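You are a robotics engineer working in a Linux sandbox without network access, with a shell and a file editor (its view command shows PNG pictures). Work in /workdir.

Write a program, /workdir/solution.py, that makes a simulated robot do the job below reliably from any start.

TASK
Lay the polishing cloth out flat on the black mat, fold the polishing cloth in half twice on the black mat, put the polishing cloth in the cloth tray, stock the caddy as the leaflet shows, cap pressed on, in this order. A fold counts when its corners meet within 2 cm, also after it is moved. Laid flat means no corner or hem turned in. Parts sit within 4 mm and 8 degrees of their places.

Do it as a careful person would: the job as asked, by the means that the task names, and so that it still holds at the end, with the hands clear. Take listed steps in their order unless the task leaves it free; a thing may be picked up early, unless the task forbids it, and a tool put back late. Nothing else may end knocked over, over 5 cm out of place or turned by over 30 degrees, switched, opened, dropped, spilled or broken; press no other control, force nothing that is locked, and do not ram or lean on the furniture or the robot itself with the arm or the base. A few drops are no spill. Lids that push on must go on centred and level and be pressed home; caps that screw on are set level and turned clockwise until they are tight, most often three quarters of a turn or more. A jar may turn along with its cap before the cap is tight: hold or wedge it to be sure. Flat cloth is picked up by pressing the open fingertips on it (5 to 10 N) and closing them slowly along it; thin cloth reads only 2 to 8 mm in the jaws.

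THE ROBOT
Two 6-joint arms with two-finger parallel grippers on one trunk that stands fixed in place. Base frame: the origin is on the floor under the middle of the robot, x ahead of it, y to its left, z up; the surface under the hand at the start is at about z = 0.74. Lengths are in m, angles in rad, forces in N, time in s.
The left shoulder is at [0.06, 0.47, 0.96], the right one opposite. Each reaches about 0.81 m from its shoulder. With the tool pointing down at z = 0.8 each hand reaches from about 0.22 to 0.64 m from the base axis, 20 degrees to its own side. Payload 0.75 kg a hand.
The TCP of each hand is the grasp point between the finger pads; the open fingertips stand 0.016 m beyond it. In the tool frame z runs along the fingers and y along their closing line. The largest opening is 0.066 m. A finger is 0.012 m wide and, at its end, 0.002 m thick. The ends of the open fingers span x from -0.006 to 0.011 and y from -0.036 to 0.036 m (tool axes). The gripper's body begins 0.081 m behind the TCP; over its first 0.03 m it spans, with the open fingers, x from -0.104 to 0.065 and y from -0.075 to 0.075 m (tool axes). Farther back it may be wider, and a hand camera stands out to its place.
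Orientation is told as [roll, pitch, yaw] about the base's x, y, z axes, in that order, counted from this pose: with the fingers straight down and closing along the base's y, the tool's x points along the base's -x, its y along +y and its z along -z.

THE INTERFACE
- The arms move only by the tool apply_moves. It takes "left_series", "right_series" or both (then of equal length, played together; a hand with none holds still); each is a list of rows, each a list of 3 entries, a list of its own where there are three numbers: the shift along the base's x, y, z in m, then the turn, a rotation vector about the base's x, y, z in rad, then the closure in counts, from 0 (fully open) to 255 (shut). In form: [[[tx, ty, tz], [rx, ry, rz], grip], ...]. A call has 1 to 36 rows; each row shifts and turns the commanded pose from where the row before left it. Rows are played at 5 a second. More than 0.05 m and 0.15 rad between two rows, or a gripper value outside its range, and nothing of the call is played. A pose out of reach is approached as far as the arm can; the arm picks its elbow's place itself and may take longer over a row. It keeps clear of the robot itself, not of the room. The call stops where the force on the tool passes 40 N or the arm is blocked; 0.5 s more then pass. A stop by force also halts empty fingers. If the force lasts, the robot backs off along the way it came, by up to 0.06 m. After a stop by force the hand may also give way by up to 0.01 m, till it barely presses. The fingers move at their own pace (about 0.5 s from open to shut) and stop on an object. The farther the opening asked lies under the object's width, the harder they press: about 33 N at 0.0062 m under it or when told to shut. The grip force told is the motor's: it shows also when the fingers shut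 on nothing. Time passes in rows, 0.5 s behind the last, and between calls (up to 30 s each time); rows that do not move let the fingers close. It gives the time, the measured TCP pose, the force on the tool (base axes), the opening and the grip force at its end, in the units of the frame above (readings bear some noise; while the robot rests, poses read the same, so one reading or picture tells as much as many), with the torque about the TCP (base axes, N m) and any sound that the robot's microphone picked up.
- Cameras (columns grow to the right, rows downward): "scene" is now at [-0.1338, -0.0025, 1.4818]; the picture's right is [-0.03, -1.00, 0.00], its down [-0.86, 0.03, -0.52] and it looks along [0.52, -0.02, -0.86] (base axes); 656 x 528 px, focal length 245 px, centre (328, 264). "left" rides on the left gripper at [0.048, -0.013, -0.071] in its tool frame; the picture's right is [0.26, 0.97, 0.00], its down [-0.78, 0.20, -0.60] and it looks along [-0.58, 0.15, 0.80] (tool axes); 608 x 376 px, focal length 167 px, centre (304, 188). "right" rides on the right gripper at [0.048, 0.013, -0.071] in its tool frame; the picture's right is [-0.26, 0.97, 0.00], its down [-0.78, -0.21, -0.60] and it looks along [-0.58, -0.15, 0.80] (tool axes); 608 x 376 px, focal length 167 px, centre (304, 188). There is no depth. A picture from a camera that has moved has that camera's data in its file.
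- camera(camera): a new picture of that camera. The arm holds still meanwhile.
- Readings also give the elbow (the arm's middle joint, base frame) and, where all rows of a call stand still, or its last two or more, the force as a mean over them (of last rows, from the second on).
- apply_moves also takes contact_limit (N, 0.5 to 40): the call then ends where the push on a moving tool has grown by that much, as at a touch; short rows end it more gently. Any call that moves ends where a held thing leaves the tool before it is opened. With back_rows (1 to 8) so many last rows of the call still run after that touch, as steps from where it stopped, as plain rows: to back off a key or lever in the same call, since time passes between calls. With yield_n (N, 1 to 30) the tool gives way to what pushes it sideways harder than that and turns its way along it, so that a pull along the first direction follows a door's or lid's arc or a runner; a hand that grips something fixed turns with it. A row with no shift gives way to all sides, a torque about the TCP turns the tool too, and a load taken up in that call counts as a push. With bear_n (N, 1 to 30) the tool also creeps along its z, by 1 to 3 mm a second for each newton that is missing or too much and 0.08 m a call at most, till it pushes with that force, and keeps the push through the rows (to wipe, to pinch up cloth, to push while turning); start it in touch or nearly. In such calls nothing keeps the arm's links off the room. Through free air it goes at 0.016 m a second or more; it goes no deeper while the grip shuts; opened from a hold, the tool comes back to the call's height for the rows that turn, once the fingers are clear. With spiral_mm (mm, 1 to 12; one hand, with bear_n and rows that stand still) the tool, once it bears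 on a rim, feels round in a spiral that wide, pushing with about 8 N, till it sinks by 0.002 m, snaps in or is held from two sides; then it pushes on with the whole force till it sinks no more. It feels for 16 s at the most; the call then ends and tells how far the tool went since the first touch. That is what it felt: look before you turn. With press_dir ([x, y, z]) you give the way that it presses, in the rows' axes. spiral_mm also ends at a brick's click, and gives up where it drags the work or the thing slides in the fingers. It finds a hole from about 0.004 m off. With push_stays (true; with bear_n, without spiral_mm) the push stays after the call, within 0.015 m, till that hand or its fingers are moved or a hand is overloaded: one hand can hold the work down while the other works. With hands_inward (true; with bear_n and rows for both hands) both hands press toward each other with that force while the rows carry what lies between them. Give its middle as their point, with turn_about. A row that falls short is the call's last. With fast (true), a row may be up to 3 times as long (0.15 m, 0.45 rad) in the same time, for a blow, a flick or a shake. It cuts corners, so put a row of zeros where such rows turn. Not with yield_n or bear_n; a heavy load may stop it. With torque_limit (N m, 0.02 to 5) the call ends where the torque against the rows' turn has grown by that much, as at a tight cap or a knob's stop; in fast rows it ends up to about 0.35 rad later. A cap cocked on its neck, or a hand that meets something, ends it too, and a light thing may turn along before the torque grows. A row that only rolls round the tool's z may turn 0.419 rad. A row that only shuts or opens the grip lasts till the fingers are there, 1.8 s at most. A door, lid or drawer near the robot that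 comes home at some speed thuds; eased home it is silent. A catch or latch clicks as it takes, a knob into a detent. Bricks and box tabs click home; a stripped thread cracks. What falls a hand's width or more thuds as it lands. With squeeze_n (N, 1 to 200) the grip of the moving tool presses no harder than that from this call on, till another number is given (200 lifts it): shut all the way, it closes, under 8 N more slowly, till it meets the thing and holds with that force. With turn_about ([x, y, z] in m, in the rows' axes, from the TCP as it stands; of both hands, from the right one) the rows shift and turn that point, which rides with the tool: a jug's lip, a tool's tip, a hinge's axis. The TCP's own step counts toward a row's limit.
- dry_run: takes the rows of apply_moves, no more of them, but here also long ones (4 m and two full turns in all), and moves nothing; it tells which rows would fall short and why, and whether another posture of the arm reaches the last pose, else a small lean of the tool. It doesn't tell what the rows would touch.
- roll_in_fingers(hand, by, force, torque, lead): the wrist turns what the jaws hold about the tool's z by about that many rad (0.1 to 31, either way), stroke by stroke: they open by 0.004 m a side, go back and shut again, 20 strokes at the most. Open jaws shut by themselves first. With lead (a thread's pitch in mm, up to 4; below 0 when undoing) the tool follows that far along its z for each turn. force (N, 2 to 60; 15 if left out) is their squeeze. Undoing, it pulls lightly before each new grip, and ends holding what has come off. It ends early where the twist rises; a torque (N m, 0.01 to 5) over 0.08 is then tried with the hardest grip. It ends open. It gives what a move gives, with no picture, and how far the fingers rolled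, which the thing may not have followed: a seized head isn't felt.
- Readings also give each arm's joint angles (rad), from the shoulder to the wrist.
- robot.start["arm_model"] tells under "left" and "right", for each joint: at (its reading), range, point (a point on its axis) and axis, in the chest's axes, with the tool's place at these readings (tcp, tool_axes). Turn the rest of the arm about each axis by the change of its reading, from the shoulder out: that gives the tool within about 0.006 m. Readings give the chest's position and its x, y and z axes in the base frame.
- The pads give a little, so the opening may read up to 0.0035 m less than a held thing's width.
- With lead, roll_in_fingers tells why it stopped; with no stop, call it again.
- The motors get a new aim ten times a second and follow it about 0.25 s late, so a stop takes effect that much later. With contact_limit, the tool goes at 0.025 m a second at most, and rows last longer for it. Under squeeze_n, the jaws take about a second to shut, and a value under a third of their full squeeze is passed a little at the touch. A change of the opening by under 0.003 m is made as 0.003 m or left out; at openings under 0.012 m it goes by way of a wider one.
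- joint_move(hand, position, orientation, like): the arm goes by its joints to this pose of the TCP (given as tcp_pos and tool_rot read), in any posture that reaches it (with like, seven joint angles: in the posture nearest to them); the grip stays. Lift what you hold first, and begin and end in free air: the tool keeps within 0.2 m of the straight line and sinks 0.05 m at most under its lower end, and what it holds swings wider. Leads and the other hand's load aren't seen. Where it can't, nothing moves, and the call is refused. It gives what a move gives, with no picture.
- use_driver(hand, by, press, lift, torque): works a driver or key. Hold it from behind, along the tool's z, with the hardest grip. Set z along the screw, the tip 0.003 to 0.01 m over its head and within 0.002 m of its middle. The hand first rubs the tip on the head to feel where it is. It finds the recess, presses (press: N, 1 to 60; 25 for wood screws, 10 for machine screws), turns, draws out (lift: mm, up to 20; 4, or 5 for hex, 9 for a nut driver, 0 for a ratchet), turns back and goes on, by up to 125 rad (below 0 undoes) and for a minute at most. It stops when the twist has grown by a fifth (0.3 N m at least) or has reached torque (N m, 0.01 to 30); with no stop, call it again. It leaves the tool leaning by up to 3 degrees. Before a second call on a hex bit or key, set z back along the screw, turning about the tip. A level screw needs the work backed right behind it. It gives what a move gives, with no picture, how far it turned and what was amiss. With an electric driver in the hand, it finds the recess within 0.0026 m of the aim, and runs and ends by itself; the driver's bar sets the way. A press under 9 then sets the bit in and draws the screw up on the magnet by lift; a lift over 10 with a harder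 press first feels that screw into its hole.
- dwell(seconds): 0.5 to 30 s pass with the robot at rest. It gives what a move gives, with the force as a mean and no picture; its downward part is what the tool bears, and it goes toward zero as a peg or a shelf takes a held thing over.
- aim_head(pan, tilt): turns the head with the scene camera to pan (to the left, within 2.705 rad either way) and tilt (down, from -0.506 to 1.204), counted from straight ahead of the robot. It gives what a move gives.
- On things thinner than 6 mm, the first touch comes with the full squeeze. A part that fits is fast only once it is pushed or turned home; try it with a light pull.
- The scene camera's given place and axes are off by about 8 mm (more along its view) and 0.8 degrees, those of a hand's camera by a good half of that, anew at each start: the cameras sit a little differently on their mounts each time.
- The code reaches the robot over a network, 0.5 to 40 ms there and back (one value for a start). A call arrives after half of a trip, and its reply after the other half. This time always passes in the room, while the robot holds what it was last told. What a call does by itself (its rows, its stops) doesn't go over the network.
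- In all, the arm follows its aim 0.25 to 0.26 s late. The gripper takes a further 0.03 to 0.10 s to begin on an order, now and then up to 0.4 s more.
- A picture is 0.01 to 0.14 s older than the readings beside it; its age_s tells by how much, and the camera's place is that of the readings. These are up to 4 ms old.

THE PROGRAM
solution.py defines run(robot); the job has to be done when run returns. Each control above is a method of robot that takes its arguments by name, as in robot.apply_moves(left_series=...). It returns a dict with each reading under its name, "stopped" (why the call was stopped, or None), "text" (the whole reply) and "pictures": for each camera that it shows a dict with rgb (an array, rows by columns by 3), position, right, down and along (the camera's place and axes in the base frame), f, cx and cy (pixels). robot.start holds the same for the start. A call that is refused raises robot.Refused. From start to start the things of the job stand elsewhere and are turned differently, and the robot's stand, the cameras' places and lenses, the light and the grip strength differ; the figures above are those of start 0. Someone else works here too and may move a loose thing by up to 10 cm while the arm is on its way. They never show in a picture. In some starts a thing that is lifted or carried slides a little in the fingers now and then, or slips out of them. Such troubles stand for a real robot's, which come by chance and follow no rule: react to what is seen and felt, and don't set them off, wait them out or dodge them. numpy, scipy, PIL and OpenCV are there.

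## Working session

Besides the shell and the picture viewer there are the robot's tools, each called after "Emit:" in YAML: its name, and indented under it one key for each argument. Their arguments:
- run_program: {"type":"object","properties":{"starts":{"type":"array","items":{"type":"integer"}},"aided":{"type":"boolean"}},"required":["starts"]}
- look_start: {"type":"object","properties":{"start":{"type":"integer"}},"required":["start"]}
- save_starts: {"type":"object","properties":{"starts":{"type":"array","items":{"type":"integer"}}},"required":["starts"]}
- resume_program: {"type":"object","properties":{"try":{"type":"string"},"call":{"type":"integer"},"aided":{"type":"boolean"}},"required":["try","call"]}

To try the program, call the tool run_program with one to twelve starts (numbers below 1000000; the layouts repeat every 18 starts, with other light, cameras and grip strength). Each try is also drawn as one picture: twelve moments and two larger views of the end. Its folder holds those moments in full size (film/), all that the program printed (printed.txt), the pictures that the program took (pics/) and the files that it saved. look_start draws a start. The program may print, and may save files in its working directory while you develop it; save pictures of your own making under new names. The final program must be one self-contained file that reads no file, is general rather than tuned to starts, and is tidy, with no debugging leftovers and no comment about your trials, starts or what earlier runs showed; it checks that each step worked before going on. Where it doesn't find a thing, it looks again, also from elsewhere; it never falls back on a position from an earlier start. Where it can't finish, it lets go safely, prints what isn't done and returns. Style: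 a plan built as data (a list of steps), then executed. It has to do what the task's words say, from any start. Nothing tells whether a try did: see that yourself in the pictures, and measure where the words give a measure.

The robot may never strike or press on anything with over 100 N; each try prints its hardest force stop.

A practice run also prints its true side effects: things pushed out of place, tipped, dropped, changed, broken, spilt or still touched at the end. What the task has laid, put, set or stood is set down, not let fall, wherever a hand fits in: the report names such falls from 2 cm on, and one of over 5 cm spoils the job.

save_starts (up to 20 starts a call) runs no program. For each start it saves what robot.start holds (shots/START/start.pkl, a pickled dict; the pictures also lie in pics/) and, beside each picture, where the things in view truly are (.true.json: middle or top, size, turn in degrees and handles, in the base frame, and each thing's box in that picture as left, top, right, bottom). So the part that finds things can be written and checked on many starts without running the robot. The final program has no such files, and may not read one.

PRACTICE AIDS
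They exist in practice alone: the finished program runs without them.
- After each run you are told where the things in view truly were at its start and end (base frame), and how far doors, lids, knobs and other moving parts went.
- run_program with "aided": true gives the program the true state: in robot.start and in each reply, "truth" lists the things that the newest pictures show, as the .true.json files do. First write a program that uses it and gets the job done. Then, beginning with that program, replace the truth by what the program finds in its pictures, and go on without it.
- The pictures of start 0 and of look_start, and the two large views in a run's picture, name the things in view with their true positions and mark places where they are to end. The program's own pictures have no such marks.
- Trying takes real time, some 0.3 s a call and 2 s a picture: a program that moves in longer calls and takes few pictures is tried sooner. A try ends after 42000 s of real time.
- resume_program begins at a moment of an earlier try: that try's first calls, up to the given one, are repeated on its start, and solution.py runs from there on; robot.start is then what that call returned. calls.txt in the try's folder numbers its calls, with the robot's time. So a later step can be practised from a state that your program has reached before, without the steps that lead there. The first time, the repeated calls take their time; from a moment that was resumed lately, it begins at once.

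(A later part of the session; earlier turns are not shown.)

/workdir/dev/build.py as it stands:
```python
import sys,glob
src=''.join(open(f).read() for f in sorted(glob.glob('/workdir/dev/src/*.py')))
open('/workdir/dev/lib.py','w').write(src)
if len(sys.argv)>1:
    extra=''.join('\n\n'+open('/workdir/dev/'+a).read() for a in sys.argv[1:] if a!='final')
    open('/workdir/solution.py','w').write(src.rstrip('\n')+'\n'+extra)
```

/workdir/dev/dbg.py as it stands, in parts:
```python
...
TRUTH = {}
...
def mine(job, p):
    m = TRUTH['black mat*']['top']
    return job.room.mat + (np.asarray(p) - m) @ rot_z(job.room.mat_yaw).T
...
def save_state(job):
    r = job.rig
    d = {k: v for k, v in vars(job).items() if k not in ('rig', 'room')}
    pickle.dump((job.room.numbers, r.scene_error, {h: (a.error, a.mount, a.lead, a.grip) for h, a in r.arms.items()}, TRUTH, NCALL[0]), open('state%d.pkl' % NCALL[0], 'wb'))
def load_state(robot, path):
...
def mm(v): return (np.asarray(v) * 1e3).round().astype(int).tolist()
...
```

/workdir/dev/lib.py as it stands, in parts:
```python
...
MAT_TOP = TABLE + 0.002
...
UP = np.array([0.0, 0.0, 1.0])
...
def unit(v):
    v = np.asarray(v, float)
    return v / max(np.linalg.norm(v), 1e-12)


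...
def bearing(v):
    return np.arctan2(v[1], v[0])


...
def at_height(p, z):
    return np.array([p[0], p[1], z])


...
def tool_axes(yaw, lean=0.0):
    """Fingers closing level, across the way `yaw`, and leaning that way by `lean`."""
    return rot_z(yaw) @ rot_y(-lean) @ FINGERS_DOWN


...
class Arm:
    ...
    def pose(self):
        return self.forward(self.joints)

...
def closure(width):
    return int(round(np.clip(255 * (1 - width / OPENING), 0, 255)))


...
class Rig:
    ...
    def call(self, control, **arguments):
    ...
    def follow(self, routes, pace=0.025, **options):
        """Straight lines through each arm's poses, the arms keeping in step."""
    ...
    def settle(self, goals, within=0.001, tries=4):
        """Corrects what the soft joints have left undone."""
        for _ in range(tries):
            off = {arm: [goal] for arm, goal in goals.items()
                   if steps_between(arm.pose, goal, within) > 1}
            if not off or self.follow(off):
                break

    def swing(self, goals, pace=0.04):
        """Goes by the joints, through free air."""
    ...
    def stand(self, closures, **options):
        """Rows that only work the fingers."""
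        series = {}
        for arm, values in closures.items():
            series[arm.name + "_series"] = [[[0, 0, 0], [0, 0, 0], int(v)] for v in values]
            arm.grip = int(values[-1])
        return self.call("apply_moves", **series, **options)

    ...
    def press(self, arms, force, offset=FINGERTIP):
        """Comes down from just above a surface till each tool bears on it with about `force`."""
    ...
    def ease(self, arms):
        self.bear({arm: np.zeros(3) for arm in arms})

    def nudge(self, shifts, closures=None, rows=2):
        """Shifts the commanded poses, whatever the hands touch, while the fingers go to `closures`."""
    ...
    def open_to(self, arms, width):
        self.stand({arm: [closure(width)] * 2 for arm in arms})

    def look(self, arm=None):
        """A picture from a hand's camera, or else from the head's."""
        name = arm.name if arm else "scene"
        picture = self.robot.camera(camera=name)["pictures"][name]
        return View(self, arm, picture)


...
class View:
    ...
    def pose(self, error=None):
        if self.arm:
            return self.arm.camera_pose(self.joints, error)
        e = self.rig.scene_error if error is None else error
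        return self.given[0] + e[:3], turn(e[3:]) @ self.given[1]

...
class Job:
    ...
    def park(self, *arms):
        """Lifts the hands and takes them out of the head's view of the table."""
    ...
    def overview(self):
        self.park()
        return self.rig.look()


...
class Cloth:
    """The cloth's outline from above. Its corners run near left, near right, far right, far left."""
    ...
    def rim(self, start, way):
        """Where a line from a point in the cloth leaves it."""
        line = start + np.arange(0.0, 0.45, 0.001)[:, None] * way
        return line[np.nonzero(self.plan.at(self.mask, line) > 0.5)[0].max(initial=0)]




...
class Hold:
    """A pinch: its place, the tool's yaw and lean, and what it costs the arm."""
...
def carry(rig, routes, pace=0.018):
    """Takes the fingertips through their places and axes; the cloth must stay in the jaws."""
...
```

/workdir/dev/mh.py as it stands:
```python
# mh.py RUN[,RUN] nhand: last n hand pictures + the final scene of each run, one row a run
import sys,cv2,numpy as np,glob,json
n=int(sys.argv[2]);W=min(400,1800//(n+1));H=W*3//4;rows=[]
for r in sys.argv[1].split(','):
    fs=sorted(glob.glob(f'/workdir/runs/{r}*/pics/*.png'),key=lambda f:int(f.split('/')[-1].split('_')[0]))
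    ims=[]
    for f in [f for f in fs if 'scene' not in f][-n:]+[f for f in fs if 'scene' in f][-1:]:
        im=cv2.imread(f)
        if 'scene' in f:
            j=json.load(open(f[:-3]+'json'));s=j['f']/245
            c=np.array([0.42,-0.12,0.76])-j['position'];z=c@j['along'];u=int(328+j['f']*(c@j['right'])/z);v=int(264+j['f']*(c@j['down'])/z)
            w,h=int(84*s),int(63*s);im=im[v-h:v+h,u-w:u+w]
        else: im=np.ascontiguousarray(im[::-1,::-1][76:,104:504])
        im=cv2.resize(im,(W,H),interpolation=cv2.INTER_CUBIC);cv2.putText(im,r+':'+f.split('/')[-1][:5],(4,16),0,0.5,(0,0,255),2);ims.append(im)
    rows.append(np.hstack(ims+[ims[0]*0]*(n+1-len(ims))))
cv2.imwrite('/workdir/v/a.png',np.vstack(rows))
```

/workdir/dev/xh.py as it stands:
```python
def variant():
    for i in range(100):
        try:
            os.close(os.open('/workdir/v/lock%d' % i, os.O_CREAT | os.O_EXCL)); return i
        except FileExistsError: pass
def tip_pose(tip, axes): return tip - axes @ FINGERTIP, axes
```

Emit:
resume_program:
  try: "050_start5"
  call: 138
  aided: true

```text
start 5: the program ran to its end; ended at 261 s after 49 calls; force stops 0; side effects: none; picture: runs/070_start5/film.png
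truly, at the start (base frame, m): polishing cloth middle [0.409, 0.319, 0.741], its own corners [[0.254, 0.477, 0.741], [0.251, 0.175, 0.741], [0.555, 0.167, 0.742], [0.558, 0.467, 0.741]], 100% lying open; black mat top [0.455, -0.05, 0.742], turned -90.0 degrees; cloth tray top [0.38, -0.397, 0.744], turned -94.0 degrees; cleaning caddy middle [0.594, 0.324, 0.756], turned 98.0 degrees; dropper bottle middle [0.705, -0.269, 0.78], turned 14.0 degrees; dust blower middle [0.714, -0.375, 0.797], turned 174.0 degrees; swab tube middle [0.567, -0.531, 0.78], turned 108.0 degrees; dropper cap middle [0.612, -0.306, 0.75], turned 33.0 degrees; cloth tray middle [0.38, -0.397, 0.752], turned -94.0 degrees
truly, at the end (base frame, m): polishing cloth middle [0.435, -0.007, 0.745], its own corners [[0.299, 0.078, 0.743], [0.574, 0.051, 0.743], [0.575, 0.055, 0.751], [0.309, 0.082, 0.743]], 50% lying open; black mat top [0.455, -0.05, 0.742], turned -90.0 degrees; cloth tray top [0.38, -0.397, 0.744], turned -94.0 degrees; cleaning caddy middle [0.594, 0.324, 0.756], turned 98.0 degrees; dropper bottle middle [0.705, -0.269, 0.78], turned 14.0 degrees; dust blower middle [0.714, -0.375, 0.797], turned 174.0 degrees; swab tube middle [0.567, -0.531, 0.78], turned 108.0 degrees; dropper cap middle [0.612, -0.306, 0.75], turned 33.0 degrees; leaflet middle [0.857, 0.046, 0.873], turned -85.0 degrees; cloth tray middle [0.38, -0.397, 0.752], turned -94.0 degrees
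x0.433 in40 op43 F8/8 lean-0.33 z5.4 w3.1 low [[23, 17], [-17, 16]] top [[37, 23], [-17, 15]] left [2, 4, 14, 4]
x0.35 in20 op43 F8/7 lean-0.33 z5.7 w4.6 low [[27, 6], [-13, 10]] top [[23, 0], [-10, 8]] left [4, -12, 2, -10]
x0.52 in20 op43 F8/7 lean-0.33 z5.8 w2.5 low [[6, 7], [-21, 1]] top [[5, 7], [-35, 2]] left [7, 5, 5, 1]
```

Emit:
resume_program:
  try: "050_start5"
  call: 138
  aided: true

```text
start 5: the program ran to its end; ended at 237 s after 33 calls; force stops 0; side effects: none; picture: runs/071_start5/film.png
truly, at the start (base frame, m): polishing cloth middle [0.409, 0.319, 0.741], its own corners [[0.254, 0.477, 0.741], [0.251, 0.175, 0.741], [0.555, 0.167, 0.742], [0.558, 0.467, 0.741]], 100% lying open; black mat top [0.455, -0.05, 0.742], turned -90.0 degrees; cloth tray top [0.38, -0.397, 0.744], turned -94.0 degrees; cleaning caddy middle [0.594, 0.324, 0.756], turned 98.0 degrees; dropper bottle middle [0.705, -0.269, 0.78], turned 14.0 degrees; dust blower middle [0.714, -0.375, 0.797], turned 174.0 degrees; swab tube middle [0.567, -0.531, 0.78], turned 108.0 degrees; dropper cap middle [0.612, -0.306, 0.75], turned 33.0 degrees; cloth tray middle [0.38, -0.397, 0.752], turned -94.0 degrees
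truly, at the end (base frame, m): polishing cloth middle [0.424, -0.018, 0.745], its own corners [[0.285, 0.068, 0.743], [0.575, 0.039, 0.743], [0.564, 0.049, 0.746], [0.298, 0.073, 0.743]], 50% lying open; black mat top [0.455, -0.05, 0.742], turned -90.0 degrees; cloth tray top [0.38, -0.397, 0.744], turned -94.0 degrees; cleaning caddy middle [0.594, 0.324, 0.756], turned 98.0 degrees; dropper bottle middle [0.705, -0.269, 0.78], turned 14.0 degrees; dust blower middle [0.714, -0.375, 0.797], turned 174.0 degrees; swab tube middle [0.567, -0.531, 0.78], turned 108.0 degrees; dropper cap middle [0.612, -0.306, 0.75], turned 33.0 degrees; cloth tray middle [0.38, -0.397, 0.752], turned -94.0 degrees
x0.433 in60 op43 F8/10 lean-0.33 z5.0 w2.0 low [[10, 14], [-7, 7]] top [[25, 18], [-24, 14]] left [7, 5, 20, -10]
x0.35 in60 op43 F8/8 lean-0.33 z5.4 w2.0 low [[16, 0], [-4, 1]] top [[5, -6], [-3, 1]] left [-8, -7, -10, -6]
ERR Failed('a place is out of reach') ['main:1216', 'trial:1202', 'swing:327']
```

Emit:
resume_program:
  try: "050_start5"
  call: 138
  aided: true

```text
start 5: the program ran to its end; ended at 241 s after 33 calls; force stops 0; side effects: none; picture: runs/072_start5/film.png
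truly, at the start (base frame, m): polishing cloth middle [0.409, 0.319, 0.741], its own corners [[0.254, 0.477, 0.741], [0.251, 0.175, 0.741], [0.555, 0.167, 0.742], [0.558, 0.467, 0.741]], 100% lying open; black mat top [0.455, -0.05, 0.742], turned -90.0 degrees; cloth tray top [0.38, -0.397, 0.744], turned -94.0 degrees; cleaning caddy middle [0.594, 0.324, 0.756], turned 98.0 degrees; dropper bottle middle [0.705, -0.269, 0.78], turned 14.0 degrees; dust blower middle [0.714, -0.375, 0.797], turned 174.0 degrees; swab tube middle [0.567, -0.531, 0.78], turned 108.0 degrees; dropper cap middle [0.612, -0.306, 0.75], turned 33.0 degrees; cloth tray middle [0.38, -0.397, 0.752], turned -94.0 degrees
truly, at the end (base frame, m): polishing cloth middle [0.429, -0.02, 0.745], its own corners [[0.301, 0.066, 0.743], [0.566, 0.048, 0.743], [0.57, 0.049, 0.747], [0.303, 0.069, 0.744]], 50% lying open; black mat top [0.455, -0.05, 0.742], turned -90.0 degrees; cloth tray top [0.38, -0.397, 0.744], turned -94.0 degrees; cleaning caddy middle [0.594, 0.324, 0.756], turned 98.0 degrees; dropper bottle middle [0.705, -0.269, 0.78], turned 14.0 degrees; dust blower middle [0.714, -0.375, 0.797], turned 174.0 degrees; swab tube middle [0.567, -0.531, 0.78], turned 108.0 degrees; dropper cap middle [0.612, -0.306, 0.75], turned 33.0 degrees; cloth tray middle [0.38, -0.397, 0.752], turned -94.0 degrees
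x0.433 in30 op50 F8/6 lean-0.33 z5.6 w4.3 low [[26, 21], [-22, 23]] top [[39, 25], [-23, 24]] left [2, 0, 11, -1]
x0.35 in40 op50 F8/9 lean-0.33 z5.3 w3.0 low [[26, 2], [-11, 6]] top [[23, -4], [-9, 5]] left [13, -11, 4, -9]
ERR Failed('a place is out of reach') ['main:1216', 'trial:1202', 'swing:327']
```

```bash
cd /workdir
cat > dev/x34.py <<'E'
def report(job, cl, on_mat): pass
def truth(job): return mine(job, TRUTH['polishing cloth']['own_corners'])
X, Y = np.eye(3)[:2]
def trace(job, tag, way=-X):
    job.rig.look(); c = truth(job)[[2, 1, 0, 3]]; d = c - c.mean(0)
    w = max(np.linalg.norm(a - b) for a in c for b in c)
    print(tag, 'len', mm(d @ -way), 'lat', mm(d @ np.cross(UP, way)), 'z', mm(c[:, 2] - MAT_TOP), 'worst', mm(w)); return w
def moved(job, c0, tag):
    job.rig.look(); c = truth(job); d = c - c0; r = job.rig
    print(tag, 'low', mm(d[[0, 1], :2]), 'top', mm(d[[3, 2], :2]), 'w %.1f %.1f' % (r.left.width * 1e3, r.right.width * 1e3)); return d
SETS = [(.038, 8, 0), (.035, 8, 0), (.040, 4, 0), (.043, 8, .016)]
def main(robot):
    V = variant(); op, force, ease_at = SETS[V]
    job = load_state(robot, '/workdir/runs/050_start5/state138.pkl'); rig = job.rig; L, R = rig.left, rig.right
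    cl = Cloth(job.overview(), job.room); c0 = truth(job); nl, nr, fr, fl = cl.corners
    along = unit(at_height(fl + fr - nl - nr, 0)); across = np.cross(UP, along)
    mid = {L: c0.mean(0), R: nr + .150 * along}
    edge = {a: at_height(cl.rim(at_height(mid[a], MAT_TOP) - a.side * .03 * across, a.side * across), MAT_TOP + .002) for a in (L, R)}
    holds = [Hold(a, edge[a] - a.side * (.034 if a is L else .014) * across, a.side * np.pi / 2 + bearing(along), -.4) for a in (L, R)]
    ax = {h.arm: tool_axes(h.yaw, h.lean) for h in holds}
    L.grip, R.grip = closure(op), closure(.043)
    rig.swing({h.arm: (h.pose(.05)[0] + h.arm.side * .02 * Y, ax[h.arm]) for h in holds})
    low = {h.arm: h.pose(.008) for h in holds}
    rig.follow({a: [p] for a, p in low.items()}, .018); rig.settle(low, .0007, 4)
    rig.press(low, force); print('aim', [mm(h.arm.tip - h.point) for h in holds], 'op %.1f' % (L.width * 1e3))
    if ease_at:
        rig.nudge({a: 0 * UP for a in low}, closure(ease_at), rows=6); rig.stand({a: [a.grip] * 2 for a in low}); moved(job, c0, 'half'); rig.look(L); rig.ease(low)
    rig.nudge({a: 0 * UP for a in low}, 255, rows=7); rig.stand({a: [255] * 2 for a in low}); rig.ease(low); d = moved(job, c0, 'pinch'); rig.look(L); rig.look(R)
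    if d[0, 0] - d[1, 0] < .015: return
    def go(points, pace): carry(rig, {a: [(p + spokes[a], ax[a]) for p in points] for a in (L, R)}, pace)
    middle = (L.tip + R.tip) / 2; spokes = {a: at_height(a.tip - middle, 0) + a.side * .003 * Y for a in (L, R)}
    P = lambda x, z, y=middle[1]: np.array([x, y, MAT_TOP + z / 1e3])
    go([P(middle[0], 175), P(.57, 170)], .02); rig.call('dwell', seconds=1); trace(job, 'hang'); save_state(job)
    go([P(.57 - b / 1e3, z) for b, z in ((10, 150), (70, 132), (130, 112), (180, 85), (230, 48), (270, 16))], .015)
    rig.open_to([L, R], .03)
    job.park(); trace(job, 'free'); save_state(job)
E
python3 dev/build.py dbg.py xh.py x34.py; rm -f v/lock*
```

```text
(no output)
```

Emit:
resume_program:
  try: "050_start5"
  call: 138
  aided: true

```text
start 5: the program ran to its end; ended at 243 s after 31 calls; force stops 0; side effects: none; picture: runs/073_start5/film.png
truly, at the start (base frame, m): polishing cloth middle [0.409, 0.319, 0.741], its own corners [[0.254, 0.477, 0.741], [0.251, 0.175, 0.741], [0.555, 0.167, 0.742], [0.558, 0.467, 0.741]], 100% lying open; black mat top [0.455, -0.05, 0.742], turned -90.0 degrees; cloth tray top [0.38, -0.397, 0.744], turned -94.0 degrees; cleaning caddy middle [0.594, 0.324, 0.756], turned 98.0 degrees; dropper bottle middle [0.705, -0.269, 0.78], turned 14.0 degrees; dust blower middle [0.714, -0.375, 0.797], turned 174.0 degrees; swab tube middle [0.567, -0.531, 0.78], turned 108.0 degrees; dropper cap middle [0.612, -0.306, 0.75], turned 33.0 degrees; cloth tray middle [0.38, -0.397, 0.752], turned -94.0 degrees
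truly, at the end (base frame, m): polishing cloth middle [0.356, -0.017, 0.748], its own corners [[0.437, 0.058, 0.743], [0.437, 0.04, 0.744], [0.435, 0.045, 0.748], [0.414, 0.059, 0.744]], 27% lying open; black mat top [0.455, -0.05, 0.742], turned -90.0 degrees; cloth tray top [0.38, -0.397, 0.744], turned -94.0 degrees; cleaning caddy middle [0.594, 0.324, 0.756], turned 98.0 degrees; dropper bottle middle [0.705, -0.269, 0.78], turned 14.0 degrees; dust blower middle [0.714, -0.375, 0.797], turned 174.0 degrees; swab tube middle [0.567, -0.531, 0.78], turned 108.0 degrees; dropper cap middle [0.612, -0.306, 0.75], turned 33.0 degrees; cloth tray middle [0.38, -0.397, 0.752], turned -94.0 degrees
aim [[-3, 3, 4], [-3, -4, 3]] op 37.7
pinch low [[9, 1], [-16, 2]] top [[9, 0], [-17, 4]] w 2.9 7.9
hang len [28, 16, -12, -31] lat [1, 6, -6, -1] z [42, 35, 29, 41] worst 59
free len [4, 6, 6, -17] lat [5, 10, -8, -8] z [6, 2, 1, 2] worst 30
```

Emit:
resume_program:
  try: "050_start5"
  call: 138
  aided: true

```text
start 5: the program ran to its end; ended at 246 s after 26 calls; force stops 0; side effects: none; picture: runs/074_start5/film.png
truly, at the start (base frame, m): polishing cloth middle [0.409, 0.319, 0.741], its own corners [[0.254, 0.477, 0.741], [0.251, 0.175, 0.741], [0.555, 0.167, 0.742], [0.558, 0.467, 0.741]], 100% lying open; black mat top [0.455, -0.05, 0.742], turned -90.0 degrees; cloth tray top [0.38, -0.397, 0.744], turned -94.0 degrees; cleaning caddy middle [0.594, 0.324, 0.756], turned 98.0 degrees; dropper bottle middle [0.705, -0.269, 0.78], turned 14.0 degrees; dust blower middle [0.714, -0.375, 0.797], turned 174.0 degrees; swab tube middle [0.567, -0.531, 0.78], turned 108.0 degrees; dropper cap middle [0.612, -0.306, 0.75],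 turned 33.0 degrees; cloth tray middle [0.38, -0.397, 0.752], turned -94.0 degrees
truly, at the end (base frame, m): polishing cloth middle [0.353, -0.016, 0.749], its own corners [[0.425, 0.064, 0.743], [0.428, 0.044, 0.746], [0.424, 0.044, 0.751], [0.408, 0.073, 0.744]], 28% lying open; black mat top [0.455, -0.05, 0.742], turned -90.0 degrees; cloth tray top [0.38, -0.397, 0.744], turned -94.0 degrees; cleaning caddy middle [0.594, 0.324, 0.756], turned 98.0 degrees; dropper bottle middle [0.705, -0.269, 0.78], turned 14.0 degrees; dust blower middle [0.714, -0.375, 0.797], turned 174.0 degrees; swab tube middle [0.567, -0.531, 0.78], turned 108.0 degrees; dropper cap middle [0.612, -0.306, 0.75], turned 33.0 degrees; cloth tray middle [0.38, -0.397, 0.752], turned -94.0 degrees
aim [[0, 0, 4], [0, 0, 3]] op 34.7
pinch low [[15, 7], [-13, -4]] top [[15, 7], [-13, -3]] w 3.1 2.0
hang len [23, 16, -18, -22] lat [13, 8, -13, -9] z [39, 34, 34, 41] worst 50
free len [3, 7, 4, -13] lat [12, 12, -8, -17] z [9, 4, 1, 2] worst 35
```

Emit:
resume_program:
  try: "050_start5"
  call: 138
  aided: true

```text
start 5: the program ran to its end; ended at 251 s after 31 calls; force stops 0; side effects: none; picture: runs/075_start5/film.png
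truly, at the start (base frame, m): polishing cloth middle [0.409, 0.319, 0.741], its own corners [[0.254, 0.477, 0.741], [0.251, 0.175, 0.741], [0.555, 0.167, 0.742], [0.558, 0.467, 0.741]], 100% lying open; black mat top [0.455, -0.05, 0.742], turned -90.0 degrees; cloth tray top [0.38, -0.397, 0.744], turned -94.0 degrees; cleaning caddy middle [0.594, 0.324, 0.756], turned 98.0 degrees; dropper bottle middle [0.705, -0.269, 0.78], turned 14.0 degrees; dust blower middle [0.714, -0.375, 0.797], turned 174.0 degrees; swab tube middle [0.567, -0.531, 0.78], turned 108.0 degrees; dropper cap middle [0.612, -0.306, 0.75], turned 33.0 degrees; cloth tray middle [0.38, -0.397, 0.752], turned -94.0 degrees
truly, at the end (base frame, m): polishing cloth middle [0.352, -0.021, 0.747], its own corners [[0.43, 0.063, 0.743], [0.429, 0.027, 0.745], [0.432, 0.033, 0.748], [0.4, 0.079, 0.744]], 31% lying open; black mat top [0.455, -0.05, 0.742], turned -90.0 degrees; cloth tray top [0.38, -0.397, 0.744], turned -94.0 degrees; cleaning caddy middle [0.594, 0.324, 0.756], turned 98.0 degrees; dropper bottle middle [0.705, -0.269, 0.78], turned 14.0 degrees; dust blower middle [0.714, -0.375, 0.797], turned 174.0 degrees; swab tube middle [0.567, -0.531, 0.78], turned 108.0 degrees; dropper cap middle [0.612, -0.306, 0.75], turned 33.0 degrees; cloth tray middle [0.38, -0.397, 0.752], turned -94.0 degrees
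aim [[-4, 3, 4], [0, -1, 4]] op 39.6
pinch low [[9, 8], [-16, -1]] top [[9, 8], [-16, 1]] w 2.9 3.2
hang len [28, 17, -14, -31] lat [11, 15, -17, -8] z [42, 34, 32, 44] worst 61
free len [9, 6, 7, -23] lat [17, 23, -13, -28] z [6, 3, 1, 2] worst 60
```

Emit:
resume_program:
  try: "050_start5"
  call: 138
  aided: true

```text
start 5: the program ran to its end; ended at 254 s after 36 calls; force stops 0; side effects: none; picture: runs/076_start5/film.png
truly, at the start (base frame, m): polishing cloth middle [0.409, 0.319, 0.741], its own corners [[0.254, 0.477, 0.741], [0.251, 0.175, 0.741], [0.555, 0.167, 0.742], [0.558, 0.467, 0.741]], 100% lying open; black mat top [0.455, -0.05, 0.742], turned -90.0 degrees; cloth tray top [0.38, -0.397, 0.744], turned -94.0 degrees; cleaning caddy middle [0.594, 0.324, 0.756], turned 98.0 degrees; dropper bottle middle [0.705, -0.269, 0.78], turned 14.0 degrees; dust blower middle [0.714, -0.375, 0.797], turned 174.0 degrees; swab tube middle [0.567, -0.531, 0.78], turned 108.0 degrees; dropper cap middle [0.612, -0.306, 0.75], turned 33.0 degrees; cloth tray middle [0.38, -0.397, 0.752], turned -94.0 degrees
truly, at the end (base frame, m): polishing cloth middle [0.354, -0.029, 0.747], its own corners [[0.437, 0.045, 0.744], [0.435, 0.021, 0.747], [0.434, 0.024, 0.75], [0.425, 0.045, 0.743]], 28% lying open; black mat top [0.455, -0.05, 0.742], turned -90.0 degrees; cloth tray top [0.38, -0.397, 0.744], turned -94.0 degrees; cleaning caddy middle [0.594, 0.324, 0.756], turned 98.0 degrees; dropper bottle middle [0.705, -0.269, 0.78], turned 14.0 degrees; dust blower middle [0.714, -0.375, 0.797], turned 174.0 degrees; swab tube middle [0.567, -0.531, 0.78], turned 108.0 degrees; dropper cap middle [0.612, -0.306,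 0.75], turned 33.0 degrees; cloth tray middle [0.38, -0.397, 0.752], turned -94.0 degrees
aim [[-1, 2, 4], [-1, -5, 3]] op 42.6
half low [[6, 0], [-11, -5]] top [[6, -1], [-10, -3]] w 15.7 14.3
pinch low [[17, 12], [-10, -14]] top [[16, 11], [-9, -13]] w 3.6 2.0
hang len [12, 8, -12, -7] lat [13, 12, -19, -5] z [35, 33, 30, 35] worst 40
free len [1, 2, 4, -8] lat [10, 13, -11, -11] z [8, 5, 2, 1] worst 26
```

```bash
cd /workdir
python3 dev/mh.py 073,074,075,076 2
```

```text
(no output)
```

View /workdir/v/a.png

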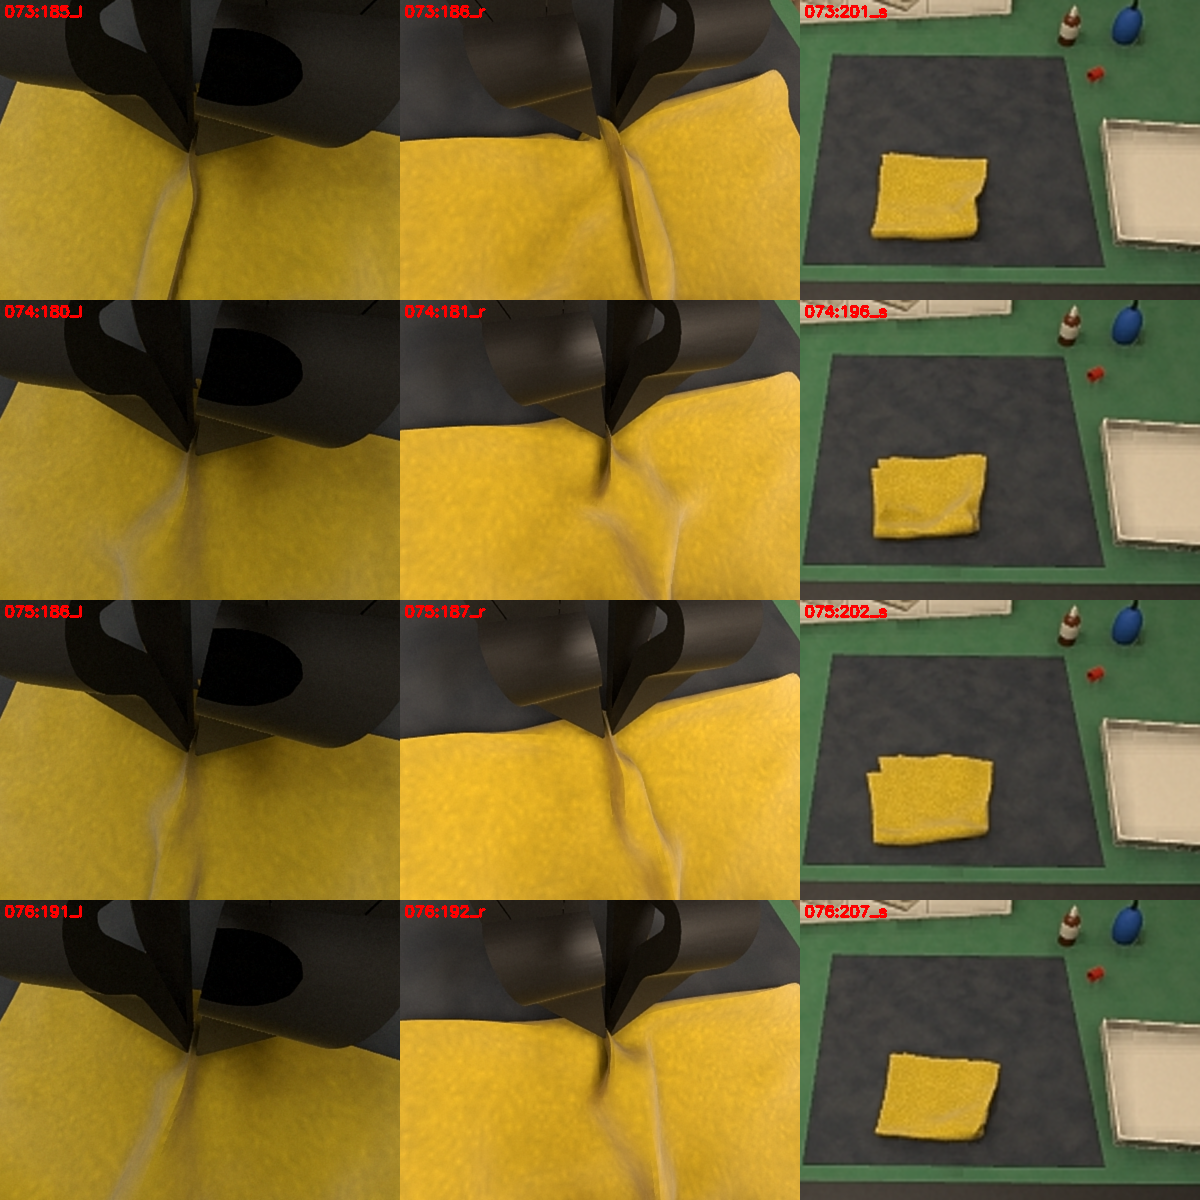

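```bash
cd /workdir; ls; ls dev dev/src
```

```text
dev
pics
runs
shots
solution.py
start0
v
dev:
build.py
c1.py
c10.py
c11.py
c12.py
c13.py
c2.py
c3.py
c4.py
c5.py
c6.py
c7.py
c8.py
c9.py
c9b.py
cl.py
cz.py
dbg.py
hs.py
lib.py
mh.py
mix.py
old
poses.pkl
sheet.py
src
t1.py
t2.py
t3.py
t4.py
t5.py
x1.py
x10.py
x11.py
x12.py
x13.py
x14.py
x15.py
x16.py
x17.py
x18.py
x19.py
x2.py
x20.py
x21.py
x22.py
x23.py
x24.py
x25.py
x26.py
x27.py
x28.py
x29.py
x3.py
x30.py
x31.py
x32.py
x33.py
x34.py
x4.py
x5.py
x6.py
x7.py
x8.py
x9.py
xh.py
zl.py
zoom.py

dev/src:
00_base.py
10_arm.py
20_calib.py
25_survey.py
30_see.py
40_cloth.py
```

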